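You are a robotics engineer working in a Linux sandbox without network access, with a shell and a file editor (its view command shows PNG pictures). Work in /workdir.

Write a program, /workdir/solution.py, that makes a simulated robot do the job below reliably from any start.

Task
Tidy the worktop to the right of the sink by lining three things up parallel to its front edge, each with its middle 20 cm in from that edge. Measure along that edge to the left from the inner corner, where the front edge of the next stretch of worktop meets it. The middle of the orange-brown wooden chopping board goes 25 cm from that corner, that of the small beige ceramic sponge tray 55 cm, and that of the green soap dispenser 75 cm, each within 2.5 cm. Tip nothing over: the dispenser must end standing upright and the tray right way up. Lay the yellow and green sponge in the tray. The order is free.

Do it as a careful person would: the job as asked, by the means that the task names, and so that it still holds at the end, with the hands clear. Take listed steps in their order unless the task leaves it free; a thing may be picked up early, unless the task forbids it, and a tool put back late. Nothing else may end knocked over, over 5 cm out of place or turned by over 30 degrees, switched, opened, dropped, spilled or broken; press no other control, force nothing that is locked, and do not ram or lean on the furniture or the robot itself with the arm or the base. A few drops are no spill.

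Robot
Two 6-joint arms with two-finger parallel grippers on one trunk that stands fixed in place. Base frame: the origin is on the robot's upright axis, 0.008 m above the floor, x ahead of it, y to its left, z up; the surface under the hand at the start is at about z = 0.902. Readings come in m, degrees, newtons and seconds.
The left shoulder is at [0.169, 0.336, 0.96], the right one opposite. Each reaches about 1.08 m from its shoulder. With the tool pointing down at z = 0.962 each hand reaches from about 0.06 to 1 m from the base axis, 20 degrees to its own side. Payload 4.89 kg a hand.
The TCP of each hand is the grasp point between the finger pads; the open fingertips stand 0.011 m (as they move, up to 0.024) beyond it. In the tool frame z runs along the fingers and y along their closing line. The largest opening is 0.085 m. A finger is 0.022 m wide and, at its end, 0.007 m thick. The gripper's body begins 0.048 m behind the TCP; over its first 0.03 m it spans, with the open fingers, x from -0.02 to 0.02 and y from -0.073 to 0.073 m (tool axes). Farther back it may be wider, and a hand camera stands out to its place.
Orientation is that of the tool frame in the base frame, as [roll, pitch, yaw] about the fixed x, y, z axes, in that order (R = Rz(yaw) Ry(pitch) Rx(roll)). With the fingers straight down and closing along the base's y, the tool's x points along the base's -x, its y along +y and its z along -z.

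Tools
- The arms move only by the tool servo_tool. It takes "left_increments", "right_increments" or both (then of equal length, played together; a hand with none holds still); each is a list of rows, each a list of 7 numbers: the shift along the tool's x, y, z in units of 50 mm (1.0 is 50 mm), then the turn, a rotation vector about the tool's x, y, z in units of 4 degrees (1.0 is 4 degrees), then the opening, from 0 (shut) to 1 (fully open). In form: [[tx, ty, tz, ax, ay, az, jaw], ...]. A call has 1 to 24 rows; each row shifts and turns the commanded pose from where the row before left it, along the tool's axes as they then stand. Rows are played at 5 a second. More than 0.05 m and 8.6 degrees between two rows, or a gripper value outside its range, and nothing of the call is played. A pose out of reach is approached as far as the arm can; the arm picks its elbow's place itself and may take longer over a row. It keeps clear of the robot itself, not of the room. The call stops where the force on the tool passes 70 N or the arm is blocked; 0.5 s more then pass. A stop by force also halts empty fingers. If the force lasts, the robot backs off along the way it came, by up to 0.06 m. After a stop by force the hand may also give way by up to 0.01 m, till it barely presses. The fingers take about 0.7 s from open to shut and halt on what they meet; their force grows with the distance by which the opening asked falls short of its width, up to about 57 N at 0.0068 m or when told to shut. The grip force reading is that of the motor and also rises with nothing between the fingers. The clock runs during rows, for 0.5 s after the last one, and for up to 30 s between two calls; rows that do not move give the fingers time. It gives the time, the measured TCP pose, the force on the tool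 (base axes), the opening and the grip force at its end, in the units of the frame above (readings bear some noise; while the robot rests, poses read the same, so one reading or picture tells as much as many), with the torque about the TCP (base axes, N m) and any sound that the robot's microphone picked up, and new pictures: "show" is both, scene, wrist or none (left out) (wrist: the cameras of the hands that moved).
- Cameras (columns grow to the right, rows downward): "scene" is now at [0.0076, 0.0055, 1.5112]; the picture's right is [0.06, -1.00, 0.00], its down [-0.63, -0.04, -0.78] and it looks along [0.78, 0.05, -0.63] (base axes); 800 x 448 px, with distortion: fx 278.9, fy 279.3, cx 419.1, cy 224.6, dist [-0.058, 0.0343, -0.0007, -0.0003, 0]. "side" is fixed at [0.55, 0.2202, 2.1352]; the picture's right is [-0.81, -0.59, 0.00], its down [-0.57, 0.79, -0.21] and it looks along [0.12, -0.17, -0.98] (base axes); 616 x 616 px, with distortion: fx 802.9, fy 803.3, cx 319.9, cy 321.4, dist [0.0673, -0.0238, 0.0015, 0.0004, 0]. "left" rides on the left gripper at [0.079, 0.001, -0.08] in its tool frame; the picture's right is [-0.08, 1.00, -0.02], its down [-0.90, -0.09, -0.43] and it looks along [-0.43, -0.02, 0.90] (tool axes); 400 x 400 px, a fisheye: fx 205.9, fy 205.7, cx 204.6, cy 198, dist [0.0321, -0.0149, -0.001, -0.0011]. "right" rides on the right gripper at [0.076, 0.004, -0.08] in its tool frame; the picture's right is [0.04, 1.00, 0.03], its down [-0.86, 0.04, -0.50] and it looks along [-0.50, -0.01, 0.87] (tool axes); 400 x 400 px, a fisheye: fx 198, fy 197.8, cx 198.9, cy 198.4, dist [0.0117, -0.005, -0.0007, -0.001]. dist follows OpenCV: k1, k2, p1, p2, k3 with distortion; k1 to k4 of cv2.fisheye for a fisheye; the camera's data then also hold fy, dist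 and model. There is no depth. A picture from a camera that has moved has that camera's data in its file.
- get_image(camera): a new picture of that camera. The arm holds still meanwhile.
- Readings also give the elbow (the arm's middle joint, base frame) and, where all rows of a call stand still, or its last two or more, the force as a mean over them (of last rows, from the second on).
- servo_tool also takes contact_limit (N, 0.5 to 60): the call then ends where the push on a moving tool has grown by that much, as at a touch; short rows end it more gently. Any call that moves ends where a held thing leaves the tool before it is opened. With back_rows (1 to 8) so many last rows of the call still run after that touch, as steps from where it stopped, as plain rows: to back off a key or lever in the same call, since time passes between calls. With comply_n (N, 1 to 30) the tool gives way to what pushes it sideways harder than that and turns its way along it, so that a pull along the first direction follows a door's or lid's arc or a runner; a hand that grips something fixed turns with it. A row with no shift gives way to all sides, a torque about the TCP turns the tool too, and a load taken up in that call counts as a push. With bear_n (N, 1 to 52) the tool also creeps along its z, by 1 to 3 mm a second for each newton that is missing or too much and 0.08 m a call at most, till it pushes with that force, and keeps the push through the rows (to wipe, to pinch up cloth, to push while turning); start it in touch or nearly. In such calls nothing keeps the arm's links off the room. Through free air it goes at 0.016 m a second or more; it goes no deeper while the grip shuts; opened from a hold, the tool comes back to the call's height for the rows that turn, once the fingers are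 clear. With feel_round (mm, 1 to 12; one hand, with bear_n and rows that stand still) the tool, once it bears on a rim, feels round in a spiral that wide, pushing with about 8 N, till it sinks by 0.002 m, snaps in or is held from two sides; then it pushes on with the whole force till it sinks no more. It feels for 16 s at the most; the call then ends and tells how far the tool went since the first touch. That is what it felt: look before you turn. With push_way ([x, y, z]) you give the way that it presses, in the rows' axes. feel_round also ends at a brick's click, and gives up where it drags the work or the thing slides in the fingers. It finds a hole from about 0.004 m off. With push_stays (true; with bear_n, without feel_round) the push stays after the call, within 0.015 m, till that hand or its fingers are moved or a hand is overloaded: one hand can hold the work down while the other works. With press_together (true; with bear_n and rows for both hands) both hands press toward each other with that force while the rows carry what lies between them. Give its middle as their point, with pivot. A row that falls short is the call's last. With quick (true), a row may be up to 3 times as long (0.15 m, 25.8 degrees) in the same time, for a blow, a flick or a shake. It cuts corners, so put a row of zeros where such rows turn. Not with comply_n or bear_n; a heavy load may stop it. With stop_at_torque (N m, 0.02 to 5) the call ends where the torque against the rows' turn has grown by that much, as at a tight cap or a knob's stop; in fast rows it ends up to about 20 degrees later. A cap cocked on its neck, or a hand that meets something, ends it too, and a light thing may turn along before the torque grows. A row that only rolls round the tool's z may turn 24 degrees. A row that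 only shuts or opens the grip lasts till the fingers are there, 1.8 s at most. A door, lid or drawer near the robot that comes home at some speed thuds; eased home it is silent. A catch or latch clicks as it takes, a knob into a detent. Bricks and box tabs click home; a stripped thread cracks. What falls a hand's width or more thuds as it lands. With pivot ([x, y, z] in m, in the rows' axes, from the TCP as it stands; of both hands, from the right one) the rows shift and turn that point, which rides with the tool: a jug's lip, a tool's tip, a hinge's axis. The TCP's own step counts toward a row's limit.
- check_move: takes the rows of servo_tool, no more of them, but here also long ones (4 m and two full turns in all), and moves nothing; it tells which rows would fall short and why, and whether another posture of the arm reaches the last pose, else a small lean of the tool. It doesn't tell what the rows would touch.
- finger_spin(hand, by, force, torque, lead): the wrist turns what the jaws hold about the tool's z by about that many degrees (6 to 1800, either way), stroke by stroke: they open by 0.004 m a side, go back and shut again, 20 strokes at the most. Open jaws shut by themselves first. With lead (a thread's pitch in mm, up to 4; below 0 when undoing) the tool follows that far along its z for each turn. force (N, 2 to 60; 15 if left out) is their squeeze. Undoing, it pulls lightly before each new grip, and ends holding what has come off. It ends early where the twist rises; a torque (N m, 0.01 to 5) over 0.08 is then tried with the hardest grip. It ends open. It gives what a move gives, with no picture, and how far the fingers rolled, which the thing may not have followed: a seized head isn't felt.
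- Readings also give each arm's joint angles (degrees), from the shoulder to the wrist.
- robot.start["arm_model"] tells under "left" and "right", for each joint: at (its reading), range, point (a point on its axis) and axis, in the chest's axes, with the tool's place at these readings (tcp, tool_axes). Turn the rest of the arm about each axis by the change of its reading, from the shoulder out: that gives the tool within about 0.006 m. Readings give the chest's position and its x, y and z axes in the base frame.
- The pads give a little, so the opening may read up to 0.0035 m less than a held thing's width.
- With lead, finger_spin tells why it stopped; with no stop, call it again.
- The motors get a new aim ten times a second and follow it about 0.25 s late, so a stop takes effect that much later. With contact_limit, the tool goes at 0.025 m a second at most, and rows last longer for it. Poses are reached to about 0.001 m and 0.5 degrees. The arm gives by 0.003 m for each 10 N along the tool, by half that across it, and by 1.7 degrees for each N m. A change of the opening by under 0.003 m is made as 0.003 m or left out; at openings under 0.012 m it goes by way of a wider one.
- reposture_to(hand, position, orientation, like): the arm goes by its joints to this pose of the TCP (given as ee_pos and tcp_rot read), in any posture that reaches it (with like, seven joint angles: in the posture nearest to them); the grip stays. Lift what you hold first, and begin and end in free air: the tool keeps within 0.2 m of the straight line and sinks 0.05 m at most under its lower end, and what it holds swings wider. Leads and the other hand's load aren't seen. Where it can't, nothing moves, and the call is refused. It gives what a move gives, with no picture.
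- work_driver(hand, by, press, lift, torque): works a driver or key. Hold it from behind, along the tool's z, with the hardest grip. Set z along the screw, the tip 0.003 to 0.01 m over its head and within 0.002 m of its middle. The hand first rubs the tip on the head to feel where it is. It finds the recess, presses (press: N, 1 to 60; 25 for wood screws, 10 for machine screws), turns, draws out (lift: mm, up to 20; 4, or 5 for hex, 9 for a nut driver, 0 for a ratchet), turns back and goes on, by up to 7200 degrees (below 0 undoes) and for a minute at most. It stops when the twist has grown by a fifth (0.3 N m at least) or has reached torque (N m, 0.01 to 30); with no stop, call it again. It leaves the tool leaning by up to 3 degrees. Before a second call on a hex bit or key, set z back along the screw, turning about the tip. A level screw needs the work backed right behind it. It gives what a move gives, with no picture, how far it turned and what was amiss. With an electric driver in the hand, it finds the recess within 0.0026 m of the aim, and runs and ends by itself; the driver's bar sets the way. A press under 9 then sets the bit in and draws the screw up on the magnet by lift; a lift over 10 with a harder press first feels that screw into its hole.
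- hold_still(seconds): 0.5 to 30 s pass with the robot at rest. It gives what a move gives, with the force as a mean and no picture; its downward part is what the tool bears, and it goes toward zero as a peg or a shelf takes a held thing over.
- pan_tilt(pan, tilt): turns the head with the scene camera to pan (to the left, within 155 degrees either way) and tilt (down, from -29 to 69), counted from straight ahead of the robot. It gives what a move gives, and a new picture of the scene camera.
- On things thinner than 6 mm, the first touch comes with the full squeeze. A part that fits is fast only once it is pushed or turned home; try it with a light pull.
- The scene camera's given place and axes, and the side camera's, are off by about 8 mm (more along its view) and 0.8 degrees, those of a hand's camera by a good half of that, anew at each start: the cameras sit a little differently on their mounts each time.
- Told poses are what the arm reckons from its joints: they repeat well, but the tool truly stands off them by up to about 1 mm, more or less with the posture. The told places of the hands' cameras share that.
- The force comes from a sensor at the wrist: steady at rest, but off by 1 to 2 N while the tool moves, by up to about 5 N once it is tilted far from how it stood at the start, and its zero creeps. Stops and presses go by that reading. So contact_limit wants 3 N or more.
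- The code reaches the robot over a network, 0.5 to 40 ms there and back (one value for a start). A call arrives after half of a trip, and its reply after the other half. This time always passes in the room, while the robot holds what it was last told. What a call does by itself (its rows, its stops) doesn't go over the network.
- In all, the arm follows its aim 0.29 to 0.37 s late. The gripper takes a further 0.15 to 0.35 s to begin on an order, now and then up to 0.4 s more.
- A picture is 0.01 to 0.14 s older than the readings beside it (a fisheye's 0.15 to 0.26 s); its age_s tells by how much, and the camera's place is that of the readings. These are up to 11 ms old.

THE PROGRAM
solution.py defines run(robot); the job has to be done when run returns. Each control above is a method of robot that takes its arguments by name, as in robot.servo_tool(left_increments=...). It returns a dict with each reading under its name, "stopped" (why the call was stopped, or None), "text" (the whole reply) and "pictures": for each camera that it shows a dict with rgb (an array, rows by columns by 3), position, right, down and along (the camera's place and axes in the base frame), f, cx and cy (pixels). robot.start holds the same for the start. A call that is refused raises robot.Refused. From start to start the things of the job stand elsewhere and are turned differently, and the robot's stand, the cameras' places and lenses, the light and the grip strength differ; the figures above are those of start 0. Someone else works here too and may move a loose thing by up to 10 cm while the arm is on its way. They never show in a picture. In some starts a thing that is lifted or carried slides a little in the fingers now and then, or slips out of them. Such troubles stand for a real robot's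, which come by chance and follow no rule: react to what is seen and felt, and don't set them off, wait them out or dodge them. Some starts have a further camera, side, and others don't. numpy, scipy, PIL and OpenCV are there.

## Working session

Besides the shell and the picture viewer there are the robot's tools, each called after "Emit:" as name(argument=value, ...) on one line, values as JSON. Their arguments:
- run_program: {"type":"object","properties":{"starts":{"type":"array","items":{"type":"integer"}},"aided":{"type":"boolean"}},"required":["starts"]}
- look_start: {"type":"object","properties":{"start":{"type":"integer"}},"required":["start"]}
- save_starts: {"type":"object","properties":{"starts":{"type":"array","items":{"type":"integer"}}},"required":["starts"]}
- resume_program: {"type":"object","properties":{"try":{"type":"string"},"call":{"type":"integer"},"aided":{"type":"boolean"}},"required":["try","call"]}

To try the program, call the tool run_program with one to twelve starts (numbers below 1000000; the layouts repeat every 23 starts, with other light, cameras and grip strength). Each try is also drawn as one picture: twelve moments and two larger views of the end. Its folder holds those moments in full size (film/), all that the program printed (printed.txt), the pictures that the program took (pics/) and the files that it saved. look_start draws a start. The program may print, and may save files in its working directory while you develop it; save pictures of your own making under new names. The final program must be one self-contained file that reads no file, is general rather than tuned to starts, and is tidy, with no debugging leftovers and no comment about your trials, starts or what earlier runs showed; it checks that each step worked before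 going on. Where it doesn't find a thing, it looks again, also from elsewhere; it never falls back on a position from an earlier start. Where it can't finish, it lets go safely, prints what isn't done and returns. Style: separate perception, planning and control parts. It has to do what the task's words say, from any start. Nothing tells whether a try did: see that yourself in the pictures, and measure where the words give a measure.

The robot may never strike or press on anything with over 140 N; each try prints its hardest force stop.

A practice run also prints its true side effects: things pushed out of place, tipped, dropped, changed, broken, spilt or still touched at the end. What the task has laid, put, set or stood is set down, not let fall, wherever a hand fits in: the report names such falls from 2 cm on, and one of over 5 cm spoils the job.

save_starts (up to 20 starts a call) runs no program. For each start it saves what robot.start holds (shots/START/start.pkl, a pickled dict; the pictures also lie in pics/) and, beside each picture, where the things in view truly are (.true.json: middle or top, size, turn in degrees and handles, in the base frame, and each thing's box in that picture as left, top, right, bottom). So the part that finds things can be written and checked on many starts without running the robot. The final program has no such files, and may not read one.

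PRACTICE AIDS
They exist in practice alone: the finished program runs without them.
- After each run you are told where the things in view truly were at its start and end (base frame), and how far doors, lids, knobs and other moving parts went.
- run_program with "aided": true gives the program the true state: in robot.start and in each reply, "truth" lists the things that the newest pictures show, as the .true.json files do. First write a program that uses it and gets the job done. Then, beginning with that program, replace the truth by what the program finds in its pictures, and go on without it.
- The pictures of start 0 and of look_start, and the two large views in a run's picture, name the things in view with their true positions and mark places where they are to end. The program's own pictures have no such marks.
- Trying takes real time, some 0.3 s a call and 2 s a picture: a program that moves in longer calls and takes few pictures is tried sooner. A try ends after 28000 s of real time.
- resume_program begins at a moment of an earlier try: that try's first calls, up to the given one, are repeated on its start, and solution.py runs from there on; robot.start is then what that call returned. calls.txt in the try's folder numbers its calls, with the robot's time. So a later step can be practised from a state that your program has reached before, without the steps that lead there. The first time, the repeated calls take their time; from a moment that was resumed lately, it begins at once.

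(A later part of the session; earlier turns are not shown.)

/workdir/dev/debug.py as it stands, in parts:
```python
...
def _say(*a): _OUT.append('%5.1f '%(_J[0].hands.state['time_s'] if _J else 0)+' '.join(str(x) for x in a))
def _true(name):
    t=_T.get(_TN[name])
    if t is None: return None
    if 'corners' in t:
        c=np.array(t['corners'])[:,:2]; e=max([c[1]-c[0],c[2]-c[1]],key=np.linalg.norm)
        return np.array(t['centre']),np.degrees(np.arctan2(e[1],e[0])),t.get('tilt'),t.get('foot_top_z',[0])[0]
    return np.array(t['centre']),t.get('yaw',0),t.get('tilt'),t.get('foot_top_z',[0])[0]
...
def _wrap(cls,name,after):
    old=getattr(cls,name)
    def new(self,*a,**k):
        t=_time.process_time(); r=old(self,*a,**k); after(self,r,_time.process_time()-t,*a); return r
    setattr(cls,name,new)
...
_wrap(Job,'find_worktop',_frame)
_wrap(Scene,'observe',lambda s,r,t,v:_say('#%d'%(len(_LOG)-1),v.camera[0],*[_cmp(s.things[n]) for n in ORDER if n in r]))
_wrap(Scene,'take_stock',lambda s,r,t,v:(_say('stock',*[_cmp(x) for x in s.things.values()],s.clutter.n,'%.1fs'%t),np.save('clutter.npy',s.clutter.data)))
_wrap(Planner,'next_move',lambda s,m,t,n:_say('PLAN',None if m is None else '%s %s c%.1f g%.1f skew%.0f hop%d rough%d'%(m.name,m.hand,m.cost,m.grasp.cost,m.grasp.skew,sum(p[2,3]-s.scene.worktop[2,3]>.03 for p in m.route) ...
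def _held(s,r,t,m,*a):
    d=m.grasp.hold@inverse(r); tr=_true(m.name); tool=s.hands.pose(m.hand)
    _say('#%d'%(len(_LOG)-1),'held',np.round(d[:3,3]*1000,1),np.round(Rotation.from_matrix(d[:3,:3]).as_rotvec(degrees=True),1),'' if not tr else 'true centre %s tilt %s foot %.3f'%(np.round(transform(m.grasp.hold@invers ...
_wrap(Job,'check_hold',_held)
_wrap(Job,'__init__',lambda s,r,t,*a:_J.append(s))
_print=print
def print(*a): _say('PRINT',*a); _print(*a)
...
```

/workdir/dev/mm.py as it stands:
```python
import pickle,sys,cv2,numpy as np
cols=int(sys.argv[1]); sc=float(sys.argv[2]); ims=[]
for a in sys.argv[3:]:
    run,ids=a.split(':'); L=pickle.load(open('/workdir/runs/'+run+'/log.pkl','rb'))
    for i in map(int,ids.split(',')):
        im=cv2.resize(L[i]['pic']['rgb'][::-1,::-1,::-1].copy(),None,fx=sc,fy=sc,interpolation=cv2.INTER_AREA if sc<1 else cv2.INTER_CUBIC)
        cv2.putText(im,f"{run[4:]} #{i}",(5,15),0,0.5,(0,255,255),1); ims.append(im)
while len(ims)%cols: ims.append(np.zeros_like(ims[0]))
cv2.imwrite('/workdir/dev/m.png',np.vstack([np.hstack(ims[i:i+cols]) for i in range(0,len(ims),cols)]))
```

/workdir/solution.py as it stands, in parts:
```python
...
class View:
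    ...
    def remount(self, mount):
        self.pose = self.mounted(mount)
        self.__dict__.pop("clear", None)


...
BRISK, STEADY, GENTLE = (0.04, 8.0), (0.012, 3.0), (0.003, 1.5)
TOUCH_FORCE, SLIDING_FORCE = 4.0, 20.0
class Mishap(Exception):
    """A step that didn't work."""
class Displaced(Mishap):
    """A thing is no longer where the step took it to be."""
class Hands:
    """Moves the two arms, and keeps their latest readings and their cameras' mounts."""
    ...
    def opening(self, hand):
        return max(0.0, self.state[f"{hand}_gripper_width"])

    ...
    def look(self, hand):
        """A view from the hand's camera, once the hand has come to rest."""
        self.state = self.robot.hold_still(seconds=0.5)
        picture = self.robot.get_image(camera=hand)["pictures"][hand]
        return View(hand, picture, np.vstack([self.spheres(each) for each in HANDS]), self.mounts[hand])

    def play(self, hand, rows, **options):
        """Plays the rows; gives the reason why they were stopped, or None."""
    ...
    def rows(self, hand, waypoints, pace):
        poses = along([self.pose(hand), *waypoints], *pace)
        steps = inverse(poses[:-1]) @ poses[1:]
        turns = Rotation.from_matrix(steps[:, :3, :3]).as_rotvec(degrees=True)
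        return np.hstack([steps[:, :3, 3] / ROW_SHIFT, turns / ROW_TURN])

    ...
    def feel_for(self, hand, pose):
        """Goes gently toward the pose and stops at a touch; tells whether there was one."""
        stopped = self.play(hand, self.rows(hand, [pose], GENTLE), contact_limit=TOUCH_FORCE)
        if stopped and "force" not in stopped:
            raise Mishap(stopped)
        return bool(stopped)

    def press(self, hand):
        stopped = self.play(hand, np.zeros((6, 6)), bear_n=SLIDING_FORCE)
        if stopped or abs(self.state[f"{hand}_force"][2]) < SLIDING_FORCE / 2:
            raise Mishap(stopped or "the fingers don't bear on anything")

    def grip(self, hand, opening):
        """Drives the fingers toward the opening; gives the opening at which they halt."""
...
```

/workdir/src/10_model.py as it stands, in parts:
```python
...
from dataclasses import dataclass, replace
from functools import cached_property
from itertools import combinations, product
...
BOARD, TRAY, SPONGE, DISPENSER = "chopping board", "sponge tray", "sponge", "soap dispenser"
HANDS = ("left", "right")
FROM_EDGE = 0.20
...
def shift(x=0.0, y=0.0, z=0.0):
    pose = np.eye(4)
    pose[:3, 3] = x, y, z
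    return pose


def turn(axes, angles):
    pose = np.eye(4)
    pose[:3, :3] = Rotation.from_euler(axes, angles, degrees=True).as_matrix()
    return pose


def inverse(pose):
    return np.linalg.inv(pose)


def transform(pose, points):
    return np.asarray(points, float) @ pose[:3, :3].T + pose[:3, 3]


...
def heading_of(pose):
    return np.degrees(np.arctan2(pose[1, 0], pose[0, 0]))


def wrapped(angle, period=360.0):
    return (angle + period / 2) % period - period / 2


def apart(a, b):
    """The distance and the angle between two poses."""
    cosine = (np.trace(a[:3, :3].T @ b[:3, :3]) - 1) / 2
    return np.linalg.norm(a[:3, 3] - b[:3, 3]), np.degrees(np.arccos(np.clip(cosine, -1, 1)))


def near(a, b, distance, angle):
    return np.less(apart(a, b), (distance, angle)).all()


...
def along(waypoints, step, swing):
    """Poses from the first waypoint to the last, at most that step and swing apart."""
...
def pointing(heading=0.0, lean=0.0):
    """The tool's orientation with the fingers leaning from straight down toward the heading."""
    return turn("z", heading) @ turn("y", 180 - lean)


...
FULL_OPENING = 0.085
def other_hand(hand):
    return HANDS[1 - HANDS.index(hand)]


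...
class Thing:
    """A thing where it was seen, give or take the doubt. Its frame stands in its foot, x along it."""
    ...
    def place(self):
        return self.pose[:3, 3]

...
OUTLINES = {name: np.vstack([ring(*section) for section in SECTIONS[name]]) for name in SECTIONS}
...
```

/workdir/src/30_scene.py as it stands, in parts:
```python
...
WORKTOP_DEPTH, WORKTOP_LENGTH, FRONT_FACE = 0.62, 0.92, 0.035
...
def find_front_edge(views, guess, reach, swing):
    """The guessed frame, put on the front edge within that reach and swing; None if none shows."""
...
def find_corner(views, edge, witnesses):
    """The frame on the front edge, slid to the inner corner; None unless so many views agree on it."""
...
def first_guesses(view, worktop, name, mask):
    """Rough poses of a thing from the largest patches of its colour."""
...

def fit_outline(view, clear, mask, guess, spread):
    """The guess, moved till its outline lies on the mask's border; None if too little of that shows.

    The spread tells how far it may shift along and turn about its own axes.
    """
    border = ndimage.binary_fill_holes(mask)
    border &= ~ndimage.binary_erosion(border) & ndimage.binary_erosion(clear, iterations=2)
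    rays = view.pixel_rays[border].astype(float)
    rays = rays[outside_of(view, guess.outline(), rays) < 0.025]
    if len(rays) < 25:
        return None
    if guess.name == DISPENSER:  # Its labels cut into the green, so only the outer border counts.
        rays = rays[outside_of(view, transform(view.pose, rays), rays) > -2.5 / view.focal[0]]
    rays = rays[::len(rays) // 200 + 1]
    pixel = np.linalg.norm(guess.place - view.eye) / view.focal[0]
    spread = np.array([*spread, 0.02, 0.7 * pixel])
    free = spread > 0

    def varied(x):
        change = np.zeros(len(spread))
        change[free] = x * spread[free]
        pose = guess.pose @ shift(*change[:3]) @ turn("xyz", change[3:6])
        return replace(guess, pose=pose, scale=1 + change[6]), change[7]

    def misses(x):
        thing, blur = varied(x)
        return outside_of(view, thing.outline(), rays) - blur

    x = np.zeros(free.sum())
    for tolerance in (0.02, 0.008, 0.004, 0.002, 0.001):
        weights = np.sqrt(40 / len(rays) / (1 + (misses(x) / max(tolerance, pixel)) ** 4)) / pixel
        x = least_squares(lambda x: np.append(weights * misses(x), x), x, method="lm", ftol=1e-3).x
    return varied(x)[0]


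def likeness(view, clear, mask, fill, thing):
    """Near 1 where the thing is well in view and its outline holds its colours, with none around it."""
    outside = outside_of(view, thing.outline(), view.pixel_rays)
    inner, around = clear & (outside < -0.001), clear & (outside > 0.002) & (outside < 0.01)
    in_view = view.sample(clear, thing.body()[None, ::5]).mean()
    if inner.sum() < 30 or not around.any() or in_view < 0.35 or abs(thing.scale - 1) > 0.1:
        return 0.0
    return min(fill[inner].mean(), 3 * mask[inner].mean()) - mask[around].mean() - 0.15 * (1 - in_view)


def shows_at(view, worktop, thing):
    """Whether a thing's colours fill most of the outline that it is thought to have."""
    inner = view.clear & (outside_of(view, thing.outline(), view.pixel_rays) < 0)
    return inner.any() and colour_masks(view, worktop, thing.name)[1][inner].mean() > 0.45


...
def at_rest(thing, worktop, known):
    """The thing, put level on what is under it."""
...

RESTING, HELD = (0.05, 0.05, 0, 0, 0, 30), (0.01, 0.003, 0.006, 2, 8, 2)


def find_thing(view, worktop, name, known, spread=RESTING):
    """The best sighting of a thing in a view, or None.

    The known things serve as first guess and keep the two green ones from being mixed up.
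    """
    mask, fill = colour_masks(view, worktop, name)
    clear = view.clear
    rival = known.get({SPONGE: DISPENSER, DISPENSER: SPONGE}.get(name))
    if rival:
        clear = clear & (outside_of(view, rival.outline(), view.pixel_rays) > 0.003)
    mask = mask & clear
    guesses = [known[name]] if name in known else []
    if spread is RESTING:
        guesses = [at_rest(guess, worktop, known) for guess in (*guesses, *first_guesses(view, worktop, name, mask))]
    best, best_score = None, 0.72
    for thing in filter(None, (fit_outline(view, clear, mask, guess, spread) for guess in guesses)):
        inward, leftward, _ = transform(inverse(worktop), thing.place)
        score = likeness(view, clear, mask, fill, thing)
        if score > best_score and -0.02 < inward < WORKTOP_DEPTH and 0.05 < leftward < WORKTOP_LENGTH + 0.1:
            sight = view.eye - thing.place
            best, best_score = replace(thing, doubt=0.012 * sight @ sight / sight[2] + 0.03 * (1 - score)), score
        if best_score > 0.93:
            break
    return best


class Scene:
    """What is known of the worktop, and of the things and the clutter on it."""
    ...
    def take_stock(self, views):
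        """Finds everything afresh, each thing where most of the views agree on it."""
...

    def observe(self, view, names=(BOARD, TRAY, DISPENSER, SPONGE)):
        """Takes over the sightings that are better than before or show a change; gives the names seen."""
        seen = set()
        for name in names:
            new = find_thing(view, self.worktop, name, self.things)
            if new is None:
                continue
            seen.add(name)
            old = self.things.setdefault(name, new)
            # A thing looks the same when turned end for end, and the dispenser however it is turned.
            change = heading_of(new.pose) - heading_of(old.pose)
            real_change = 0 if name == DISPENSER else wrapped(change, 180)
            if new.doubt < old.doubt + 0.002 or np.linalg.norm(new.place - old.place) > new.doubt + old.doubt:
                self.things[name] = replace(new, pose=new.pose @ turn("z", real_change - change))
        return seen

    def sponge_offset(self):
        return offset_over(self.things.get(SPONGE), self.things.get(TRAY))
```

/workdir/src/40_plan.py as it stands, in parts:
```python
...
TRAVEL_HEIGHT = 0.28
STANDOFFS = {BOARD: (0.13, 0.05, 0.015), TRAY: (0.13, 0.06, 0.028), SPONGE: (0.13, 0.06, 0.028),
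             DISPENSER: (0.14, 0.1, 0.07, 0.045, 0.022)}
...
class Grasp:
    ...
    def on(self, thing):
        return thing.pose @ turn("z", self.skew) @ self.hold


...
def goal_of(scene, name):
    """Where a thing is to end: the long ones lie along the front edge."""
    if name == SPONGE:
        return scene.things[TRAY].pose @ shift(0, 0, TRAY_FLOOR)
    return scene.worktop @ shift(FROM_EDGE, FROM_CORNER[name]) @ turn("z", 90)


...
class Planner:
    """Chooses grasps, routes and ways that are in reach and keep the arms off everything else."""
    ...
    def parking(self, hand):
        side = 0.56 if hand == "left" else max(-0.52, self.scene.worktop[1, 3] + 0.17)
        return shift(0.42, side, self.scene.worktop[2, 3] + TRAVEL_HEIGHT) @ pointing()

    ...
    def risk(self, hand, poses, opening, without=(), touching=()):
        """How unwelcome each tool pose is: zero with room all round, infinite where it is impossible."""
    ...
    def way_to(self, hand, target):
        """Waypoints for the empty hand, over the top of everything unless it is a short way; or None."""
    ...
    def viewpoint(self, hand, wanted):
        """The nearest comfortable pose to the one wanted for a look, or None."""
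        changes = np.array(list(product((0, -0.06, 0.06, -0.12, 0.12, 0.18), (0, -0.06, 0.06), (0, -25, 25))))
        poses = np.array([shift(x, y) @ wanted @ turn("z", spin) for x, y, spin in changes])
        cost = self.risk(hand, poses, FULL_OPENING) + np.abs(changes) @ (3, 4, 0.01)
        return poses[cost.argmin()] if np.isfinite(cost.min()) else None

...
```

View /workdir/dev/m.png

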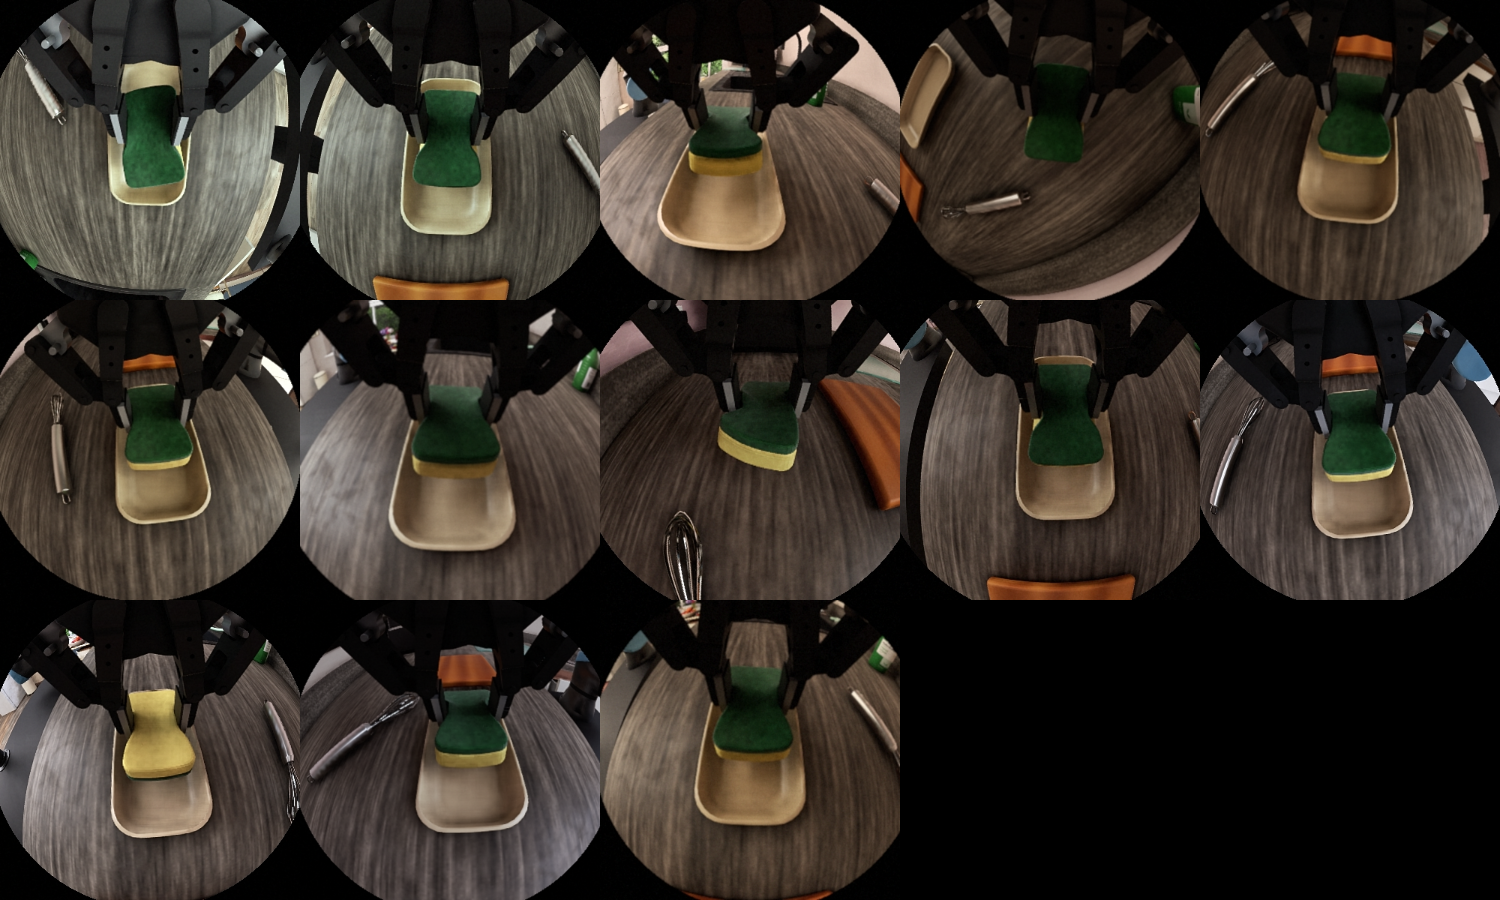

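```bash
cd /workdir && cat > dev/bad.py <<'E'
import sys,re,glob
lim=float(sys.argv[2]) if len(sys.argv)>2 else 12
for run in sorted(glob.glob('runs/%s*'%sys.argv[1])):
    last={}
    for l in open(run+'/debug.txt'):
        for m in re.finditer(r'(\w{4})\(u\S+ v\S+ d(\d+) s\S+ e\[\s*(-?\d+)\s+(-?\d+)\]/(-?\d+) t\S+?\)',l):
            e=(int(m[3])**2+int(m[4])**2)**.5
            if (e>max(lim,1.2*int(m[2])) or abs(int(m[5]))>12) and last.get(m[1])!=m[0][:18]: print(run[5:],' '.join(l.split()[:3]),m[0])
            last[m[1]]=m[0][:18]
E
python dev/bad.py 007
```

```text
007_start11 235.6 #39 l oard(u0.251 v0.235 d23 s1.00 e[35  3]/-1 t0)
007_start12 294.8 #52 l onge(u0.161 v0.043 d21 s1.00 e[  9 -19]/-47 tNone)
007_start12 322.4 #57 l onge(u0.164 v0.042 d20 s0.99 e[  8 -17]/-41 tNone)
007_start12 350.5 #62 l onge(u0.165 v0.043 d21 s0.99 e[  9 -15]/-42 tNone)
007_start12 377.5 #67 l onge(u0.163 v0.041 d21 s0.99 e[  7 -17]/-39 tNone)
007_start12 404.8 #72 l onge(u0.166 v0.041 d21 s0.99 e[  7 -15]/-38 tNone)
007_start12 434.0 #77 l onge(u0.156 v0.041 d21 s1.00 e[  7 -24]/-47 tNone)
007_start12 463.2 #82 l onge(u0.159 v0.041 d22 s1.00 e[  7 -21]/-44 tNone)
007_start12 473.9 #84 r onge(u0.168 v0.021 d13 s1.00 e[-13 -12]/-1 tNone)
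007_start2 196.1 #35 r tray(u0.583 v0.191 d15 s1.00 e[-11  34]/-3 t0)
007_start22 207.5 #37 l tray(u0.599 v0.245 d10 s1.00 e[44 50]/-86 t0)
007_start22 299.9 #54 r onge(u0.565 v0.205 d8 s1.00 e[ 5 16]/0 tNone)
007_start9 292.4 #49 l onge(u0.240 v0.149 d17 s1.00 e[-10 -42]/1 tNone)
007_start9 304.6 #51 r tray(u0.570 v0.202 d14 s1.00 e[ 2 19]/1 t0)
007_start9 319.6 #54 l onge(u0.240 v0.147 d18 s1.01 e[-12 -42]/2 tNone)
007_start9 344.7 #59 l onge(u0.237 v0.144 d18 s1.00 e[-16 -45]/2 tNone)
007_start9 404.2 #69 l onge(u0.239 v0.147 d17 s1.00 e[-13 -43]/2 tNone)
007_start9 429.6 #74 l onge(u0.238 v0.146 d17 s1.00 e[-14 -44]/2 tNone)
007_start9 466.1 #79 l onge(u0.239 v0.147 d17 s1.01 e[-12 -43]/2 tNone)
007_start9 492.7 #84 l onge(u0.238 v0.147 d17 s1.00 e[-13 -43]/1 tNone)
```

```bash
cd /workdir && python dev/mm.py 4 0.9 007_start22:37 007_start2:35 007_start9:51 007_start11:39
```

```text
(no output)
```

View /workdir/dev/m.png

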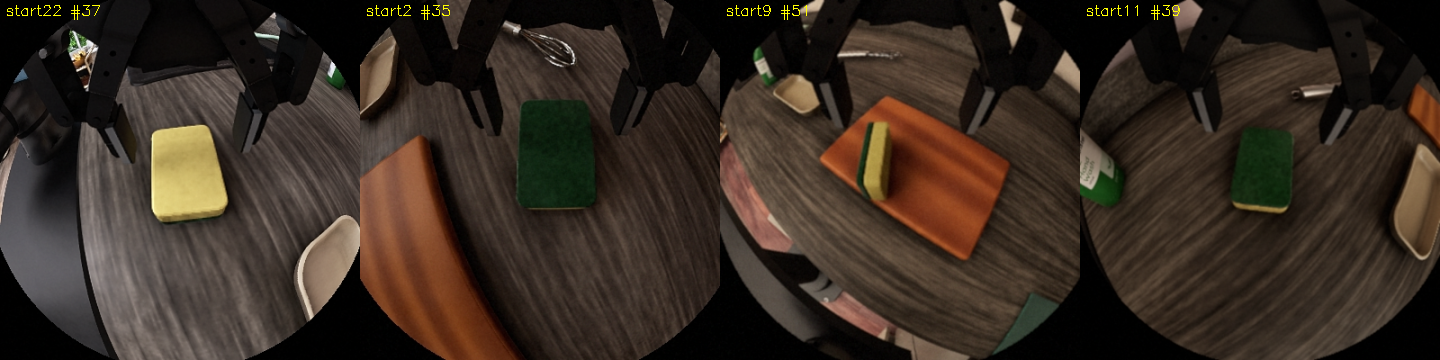

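```bash
cd /workdir && python - <<'E'
p='src/30_scene.py'; s=open(p).read()
def rep(a,b):
    global s
    assert s.count(a)==1,(s.count(a),a)
    s=s.replace(a,b)
rep('''def fit_outline(view, clear, mask, guess, spread):
    """The guess, moved till its outline lies on the mask's border; None if too little of that shows.

    The spread tells how far it may shift along and turn about its own axes.
    """
''','''def fit_outline(view, clear, mask, guess):
    """The guess, moved till its outline lies on the mask's border; None if too little of that shows."""
''')
rep('''    spread = np.array([*spread, 0.02, 0.7 * pixel])
    free = spread > 0

    def varied(x):
        change = np.zeros(len(spread))
        change[free] = x * spread[free]
        pose = guess.pose @ shift(*change[:3]) @ turn("xyz", change[3:6])
        return replace(guess, pose=pose, scale=1 + change[6]), change[7]
''','''
    def varied(x):
        ahead, aside, angle, growth, blur = x * (0.05, 0.05, 30, 0.02, 0.7 * pixel)
        pose = guess.pose @ shift(ahead, aside) @ turn("z", angle)
        return replace(guess, pose=pose, scale=1 + growth), blur
''')
rep("x = np.zeros(free.sum())","x = np.zeros(5)")
rep('''def likeness(view, clear, mask, fill, thing):''','''def likeness(view, clear, mask, fill, thing, least_in_view):''')
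rep("in_view < 0.35 or","in_view < least_in_view or")
rep('''RESTING, HELD = (0.05, 0.05, 0, 0, 0, 30), (0.01, 0.003, 0.006, 2, 8, 2)


def find_thing(view, worktop, name, known, spread=RESTING):
    """The best sighting of a thing in a view, or None.
''','''def find_thing(view, worktop, name, known, least_in_view=0.35):
    """The best sighting of a thing with at least that share of it in the view, or None.
''')
rep('''    guesses = [known[name]] if name in known else []
    if spread is RESTING:
        guesses = [at_rest(guess, worktop, known) for guess in (*guesses, *first_guesses(view, worktop, name, mask))]
    best, best_score = None, 0.72
    for thing in filter(None, (fit_outline(view, clear, mask, guess, spread) for guess in guesses)):
        inward, leftward, _ = transform(inverse(worktop), thing.place)
        score = likeness(view, clear, mask, fill, thing)
        if score > best_score and -0.02 < inward < WORKTOP_DEPTH and 0.05 < leftward < WORKTOP_LENGTH + 0.1:
            sight = view.eye - thing.place
            best, best_score = replace(thing, doubt=0.012 * sight @ sight / sight[2] + 0.03 * (1 - score)), score
''','''    best, best_score = None, 0.72
    for guess in filter(None, (known.get(name), *first_guesses(view, worktop, name, mask))):
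        thing = fit_outline(view, clear, mask, at_rest(guess, worktop, known))
        if thing is None:
            continue
        inward, leftward, _ = transform(inverse(worktop), thing.place)
        on_worktop = -0.02 < inward < WORKTOP_DEPTH and 0.05 < leftward < WORKTOP_LENGTH + 0.1
        score = likeness(view, clear, mask, fill, thing, least_in_view)
        if on_worktop and score > best_score:
            sight = view.eye - thing.place
            doubt = 0.012 * sight @ sight / sight[2] + 0.03 * (1 - score)
            best, best_score = replace(thing, doubt=doubt), score
''')
rep('''    def observe(self, view, names=(BOARD, TRAY, DISPENSER, SPONGE)):
        """Takes over the sightings that are better than before or show a change; gives the names seen."""
        seen = set()
        for name in names:
            new = find_thing(view, self.worktop, name, self.things)
''','''    def observe(self, view, sought=None):
        """Takes over the sightings that are better than before or show a change; gives the names seen.

        All but the thing sought count only when they are almost wholly in view.
        """
        seen = set()
        for name in (BOARD, TRAY, DISPENSER, SPONGE):
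            new = find_thing(view, self.worktop, name, self.things, 0.35 if name == sought else 0.85)
''')
open(p,'w').write(s)
E
cat > src/60_job.py <<'E'
# --------------------------------------------------------------------------------------------------
# The job
# --------------------------------------------------------------------------------------------------

ORDER = (BOARD, TRAY, SPONGE, DISPENSER)
MOST_ATTEMPTS = 8
# The middle of the region in which the worktop's corner is sought.
SEARCH_FRAME = shift(0.35, -0.6, 0.91)
# Looks over the worktop: the hand, in from the edge, left of the corner, heading, lean.
FIRST_LOOKS = [("right", 0.22, 0.36, 0, 0), ("right", 0.19, 0.5, 40, -15), ("right", 0.09, 0.28, -40, -5)]
SPARE_LOOKS = [("right", 0.08, 0.4, 0, -15), ("right", 0.1, 0.2, 45, -15), ("right", 0.25, 0.5, -30, -10)]
RIGHT_LOOKS = [("right", 0.12, 0.13, 30, -10), ("right", 0.28, 0.4, 10, 20)]
LEFT_LOOKS = [("left", 0.12, 0.72, 0, 0), ("left", 0.3, 0.58, -40, 20), ("left", 0.32, 0.74, 30, 25),
              ("left", 0.36, 0.72, -75, 0)]
LAST_LOOKS = [("left", FROM_EDGE, 0.65, 0, 10), ("right", FROM_EDGE, 0.35, 0, 10)]
# The opening asked while a thing is held, and the readings that tell that it is.
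SQUEEZES = {TRAY: 0.0, SPONGE: 0.04, DISPENSER: 0.036}
HELD_WIDTHS = {TRAY: (0.0015, 0.009), SPONGE: (0.034, 0.056), DISPENSER: (0.043, 0.06)}
OPENING_IN_TRAY = 0.057


class Job:
    def __init__(self, robot):
        self.hands, self.scene = Hands(robot), Scene(SEARCH_FRAME)
        self.planner = Planner(self.hands, self.scene)
        self.attempts = dict.fromkeys(ORDER, 0)
        self.placings = dict.fromkeys(ORDER, 0)

    # ---- Getting about ----

    def travel(self, hand, target):
        way = self.planner.way_to(hand, target)
        if way is None:
            raise Mishap(f"the {hand} hand has no free way")
        self.hands.move(hand, way)

    def park(self, hand):
        if apart(self.hands.pose(hand), self.planner.parking(hand))[0] > 0.025:
            self.travel(hand, self.planner.parking(hand))

    # ---- Looking ----

    def views(self, looks):
        """The views from those of the looks that the hands can get to, taken one by one."""
        for hand, inward, leftward, heading, lean in looks:
            wanted = self.scene.worktop @ shift(inward, leftward, TRAVEL_HEIGHT) @ pointing(heading, lean)
            pose = self.planner.viewpoint(hand, wanted)
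            self.park(other_hand(hand))
            if pose is not None and self.planner.way_to(hand, pose):
                self.travel(hand, pose)
                self.hands.grip(hand, FULL_OPENING)
                yield self.hands.look(hand)

    def sees(self, hand, name):
        """Looks from where the hand is; tells whether the thing shows."""
        return name in self.scene.observe(self.hands.look(hand), name)

    def calibrate(self, hand, views, height_spread):
        """Finds the mount of a hand's camera and the worktop's height; tells whether that worked."""
        for _ in range(2):
            found = calibrate(views, self.scene.worktop[2, 3], height_spread) if views else None
            if found is None:
                return False
            self.hands.mounts[hand], height = found
            self.scene.worktop = shift(0, 0, height - self.scene.worktop[2, 3]) @ self.scene.worktop
            for view in views:
                view.remount(self.hands.mounts[hand])
        return True

    def find_worktop(self, views, reach, swing, witnesses):
        """Puts the worktop's frame on its inner corner, adding to the views till that shows."""
        spare_views = self.views(SPARE_LOOKS)
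        while True:
            if self.calibrate("right", views, 0.02):
                edge = find_front_edge(views, self.scene.worktop, reach, swing)
                corner = None if edge is None else find_corner(views, edge, witnesses)
                if corner is not None:
                    self.scene.worktop = corner
                    return
            views.append(next(spare_views, None))
            if views[-1] is None:
                raise Mishap("the worktop's front edge and inner corner weren't found")

    def survey(self):
        """Finds the worktop and all that is on it."""
        views = list(self.views(FIRST_LOOKS))
        self.find_worktop(views, reach=0.22, swing=14, witnesses=1)
        views += self.views(RIGHT_LOOKS)
        self.find_worktop(views, reach=0.03, swing=2, witnesses=2)
        left_views = list(self.views(LEFT_LOOKS))
        self.calibrate("left", left_views, 0.0005)
        self.scene.take_stock(views + left_views)
        for name in ORDER:
            if name not in self.scene.things:
                self.locate(name)

    def locate(self, name):
        """Looks for a thing from above where it was, then from all round; forgets it if it never shows."""
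        looks = LEFT_LOOKS + RIGHT_LOOKS + LAST_LOOKS[::-1]
        if name in self.scene.things:
            thing = self.scene.things[name] = replace(self.scene.things[name], doubt=Thing.doubt)
            inward, leftward, _ = transform(inverse(self.scene.worktop), thing.place)
            hand = "left" if thing.place[1] > 0 else "right"
            looks.insert(0, (hand, min(inward, 0.35), leftward, 0, 20 * (inward > 0.35)))
        if not any(name in self.scene.observe(view, name) for view in self.views(looks)):
            self.scene.things.pop(name, None)

    def inspect(self):
        """Looks at every thing afresh."""
        seen = set().union(*map(self.scene.observe, self.views(LAST_LOOKS)))
        for name in ORDER:
            if name not in seen:
                self.locate(name)

    # ---- Handling ----

    def approach(self, move):
        """Brings the hand onto the thing in stages, and looks after each whether it still lies there."""
        hand, name = move.hand, move.name
        aim = planned = move.grasp.on(self.scene.things[name])
        self.park(other_hand(hand))
        self.travel(hand, aim @ shift(0, 0, -STANDOFFS[name][0]))
        self.hands.grip(hand, move.grasp.opening)
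        for standoff in (*STANDOFFS[name][1:], 0):
            if not self.sees(hand, name):
                raise Mishap("it doesn't show where it was")
            aim = move.grasp.on(self.scene.things[name])
            if not near(aim, planned, 0.02, 10):
                raise Displaced("it lies elsewhere now")
            if standoff or name != BOARD:
                self.hands.move(hand, [aim @ shift(0, 0, -standoff)], STEADY, contact_limit=TOUCH_FORCE + 1)
            elif not self.hands.feel_for(hand, aim @ shift(0, 0, 0.007)):
                raise Mishap("the fingers didn't meet it")
        if self.sees(hand, name) and not near(move.grasp.on(self.scene.things[name]), aim, 0.012, 10):
            raise Displaced("it lies elsewhere now")

    def slide(self, move):
        """Slides the board along the route under the fingertips, and then by as much as it lags."""
        self.hands.press(move.hand)
        for route in (move.route, [move.goal], [move.goal]):
            hold = inverse(self.scene.things[BOARD].pose) @ self.hands.pose(move.hand)
            self.hands.move(move.hand, [pose @ hold for pose in route], STEADY, bear_n=SLIDING_FORCE)
            self.scene.things[BOARD] = Thing(BOARD, move.goal)
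            if not self.sees(move.hand, BOARD) or near(self.scene.things[BOARD].pose, move.goal, 0.004, 1.2):
                break

    def as_held(self, move):
        return Thing(move.name, self.hands.pose(move.hand) @ inverse(move.grasp.hold))

    def convey(self, move, poses, pace=STEADY):
        """Takes what the hand holds through the poses, and makes sure that it is still in the fingers."""
        self.hands.move(move.hand, [pose @ move.grasp.hold for pose in poses], pace)
        held = self.scene.things[move.name] = self.as_held(move)
        least, most = HELD_WIDTHS[move.name]
        if not least < self.hands.opening(move.hand) < most:
            raise Mishap("it isn't in the fingers")
        if not shows_at(self.hands.look(move.hand), self.scene.worktop, held):
            raise Mishap("it doesn't show in the fingers")

    def carry(self, move):
        """Takes the thing along the route, and sets it down at the goal or wherever something goes amiss."""
        lift = move.route[0][2, 3] - self.scene.things[move.name].place[2]
        self.hands.holding[move.hand] = True
        try:
            self.hands.grip(move.hand, SQUEEZES[move.name])
            self.convey(move, [shift(0, 0, lift) @ self.as_held(move).pose], GENTLE)
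            self.convey(move, move.route[1:])
            if move.name == SPONGE and self.scene.sponge_offset() is not None:
                self.follow_tray(move)
        finally:
            self.set_down(move)

    def follow_tray(self, move):
        """Brings the sponge over the tray as that lies now; failing that, takes it back."""
        for _ in range(3):
            if not self.sees(move.hand, TRAY):
                break
            held = self.as_held(move).pose
            over = self.planner.over_tray(move, held)
            if over is None:
                break
            if near(held, over, 0.005, 5):
                return
            self.convey(move, [over])
        self.convey(move, [shift(0, 0, move.route[-1][2, 3] - pose[2, 3]) @ pose for pose in move.route[::-1]])
        raise Displaced("the tray lies elsewhere now")

    def set_down(self, move):
        """Lowers the thing till it stands, unless it has slipped out, and lets go of it."""
        hand, name = move.hand, move.name
        lying = self.scene.things[name] = at_rest(self.as_held(move), self.scene.worktop, self.scene.things)
        still_held, self.hands.holding[hand] = self.hands.holding[hand], False
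        if still_held:
            beyond = -0.003 if name == SPONGE else 0.003  # The squeezed sponge bulges downward.
            self.hands.feel_for(hand, shift(0, 0, -beyond) @ lying.pose @ move.grasp.hold)
        if still_held and name == SPONGE:
            self.wipe_off(move, lying)
        else:
            self.hands.grip(hand, move.grasp.opening)

    def wipe_off(self, move, sponge):
        """Foam clings to the pads, so the fingers wipe it off and rise only a little till it is seen lying."""
        def tool(ahead, height, angle=0):
            return sponge.pose @ shift(ahead, 0, height) @ turn("z", angle) @ move.grasp.hold

        for twist in (5, 12, 12, 15):
            wipe = [tool(ahead, -0.002, angle) for ahead, angle in ((0, 0), (0.011, twist), (-0.009, -twist), (0, 0))]
            self.hands.grip(move.hand, OPENING_IN_TRAY)
            self.hands.play(move.hand, self.hands.rows(move.hand, wipe, STEADY), contact_limit=4 * TOUCH_FORCE)
            self.hands.move(move.hand, [tool(0, 0.013)], STEADY)
            self.hands.grip(move.hand, OPENING_IN_TRAY + 0.013)
            self.hands.move(move.hand, [tool(0, 0.021)], STEADY)
            self.scene.things[SPONGE] = sponge
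            if self.sees(move.hand, SPONGE) and self.scene.things[SPONGE].scale < 1.07:
                return

    def withdraw(self, move):
        """Draws the hand back from the thing the way it came in."""
        tool = self.hands.pose(move.hand)
        grasp_level = self.scene.worktop[2, 3] + move.grasp.hold[2, 3]
        back = STANDOFFS[move.name][0] + (tool[2, 3] - grasp_level) / tool[2, 2]
        if back > 0.005:
            self.hands.move(move.hand, [tool @ shift(0, 0, -back)], STEADY)

    def attempt(self, move):
        """Makes a move. Whatever comes of it, the hand ends empty and the thing is looked at again."""
        hand, name = move.hand, move.name
        aim = move.grasp.on(self.scene.things[name])
        self.attempts[name] += 1
        try:
            self.approach(move)
            (self.slide if name == BOARD else self.carry)(move)
            self.placings[name] += 1
        except Mishap as mishap:
            print(f"Starting again with the {name}: {mishap}")
            if not isinstance(mishap, Displaced):
                self.planner.failures.append((name, hand, aim))
        self.withdraw(move)
        if not self.sees(hand, name):
            self.locate(name)

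    # ---- The whole ----

    def in_place(self, name):
        """Whether a thing was seen at its goal. The bar is set high at first, well inside what is asked."""
        thing = self.scene.things.get(name)
        if thing is None or thing.doubt >= Thing.doubt:
            return False
        if name == SPONGE:
            offset = self.scene.sponge_offset()
            return offset is not None and (np.abs(transform(offset, OUTLINES[SPONGE])[:, :2]) < (0.085, 0.04)).all()
        offset = inverse(goal_of(self.scene, name)) @ thing.pose
        leeway = min(1 + 0.3 * self.placings[name], 2.2)
        askew = name != DISPENSER and abs(wrapped(heading_of(offset), 180)) > 2.5 * leeway
        return np.linalg.norm(offset[:2, 3]) < 0.009 * leeway and not askew

    def undone(self):
        return [name for name in ORDER if not self.in_place(name)]

    def next_move(self):
        names = [name for name in self.undone() if name in self.scene.things and self.attempts[name] < MOST_ATTEMPTS]
        if TRAY in names or TRAY not in self.scene.things:
            names = [name for name in names if name != SPONGE]
        return self.planner.next_move(names)

    def work(self):
        """Makes moves till a fresh look at everything calls for no more."""
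        self.survey()
        inspected = False
        while True:
            move = self.next_move()
            if move:
                self.attempt(move)
            elif inspected:
                return
            else:
                self.inspect()
            inspected = move is None


def run(robot):
    job = Job(robot)
    for step in (job.work, *(partial(job.park, hand) for hand in HANDS)):
        try:
            step()
        except Mishap as mishap:
            print(f"Stopped: {mishap}")
    print("Not done: " + ", ".join(job.undone()) if job.undone() else "Everything is in its place.")
E
python - <<'E'
p='/workdir/src/40_plan.py'; s=open(p).read()
s=s.rstrip('\n')+'''

    def over_tray(self, move, held):
        """The held sponge's pose once it has gone level to the tray's middle; None if there is no way."""
        tray = self.scene.things[TRAY].pose
        swing = wrapped(heading_of(tray) - heading_of(held), 180)
        over = shift(*(tray - held)[:2, 3]) @ held @ turn("z", swing)
        way = along([held, over], 0.02, 8) @ move.grasp.hold
        return over if np.isfinite(self.risk(move.hand, way, move.grasp.opening, (SPONGE, TRAY))).all() else None


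'''
open(p,'w').write(s)
p='/workdir/src/10_model.py'; s=open(p).read()
s=s.replace("from functools import cached_property","from functools import cached_property, partial"); open(p,'w').write(s)
p='/workdir/dev/debug.py'; s=open(p).read()
s=s.replace("lambda s,r,t,v:_say('#%d'","lambda s,r,t,v,*a:_say('#%d'")
a=s.index("def _held"); b=s.index("_wrap(Job,'__init__'")
s=s[:a]+'''def _held(s,r,t,m,*a):
    tr=_true(m.name); tool=s.hands.pose(m.hand)
    _say('#%d'%(len(_LOG)-1),'held','' if not tr else 'true centre %s tilt %s foot %.3f'%(np.round(transform(m.grasp.hold@inverse(tool),tr[0])*1000,1),tr[2],tr[3]-s.scene.worktop[2,3]))
_wrap(Job,'convey',_held)
'''+s[b:]
open(p,'w').write(s)
E
cd /workdir && cat src/*.py dev/debug.py > solution.py && python -c "import solution" && python -m pyflakes solution.py 2>&1 | head; python dev/t13.py | head -3
```

```text
python3.13: No module named pyflakes
runs/006_start0 26 belief err [1. 2.] (array([2., 0.]), np.float64(0.5), np.float64(6.9), np.float64(3.7))
runs/006_start0 42 belief err [ 1. -0.] (array([-0., -0.]), np.float64(-0.5), np.float64(3.9), np.float64(3.9))
runs/007_start1 28 belief err [1. 1.] (array([-1., -2.]), np.float64(0.4), np.float64(5.5), np.float64(3.8))
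```

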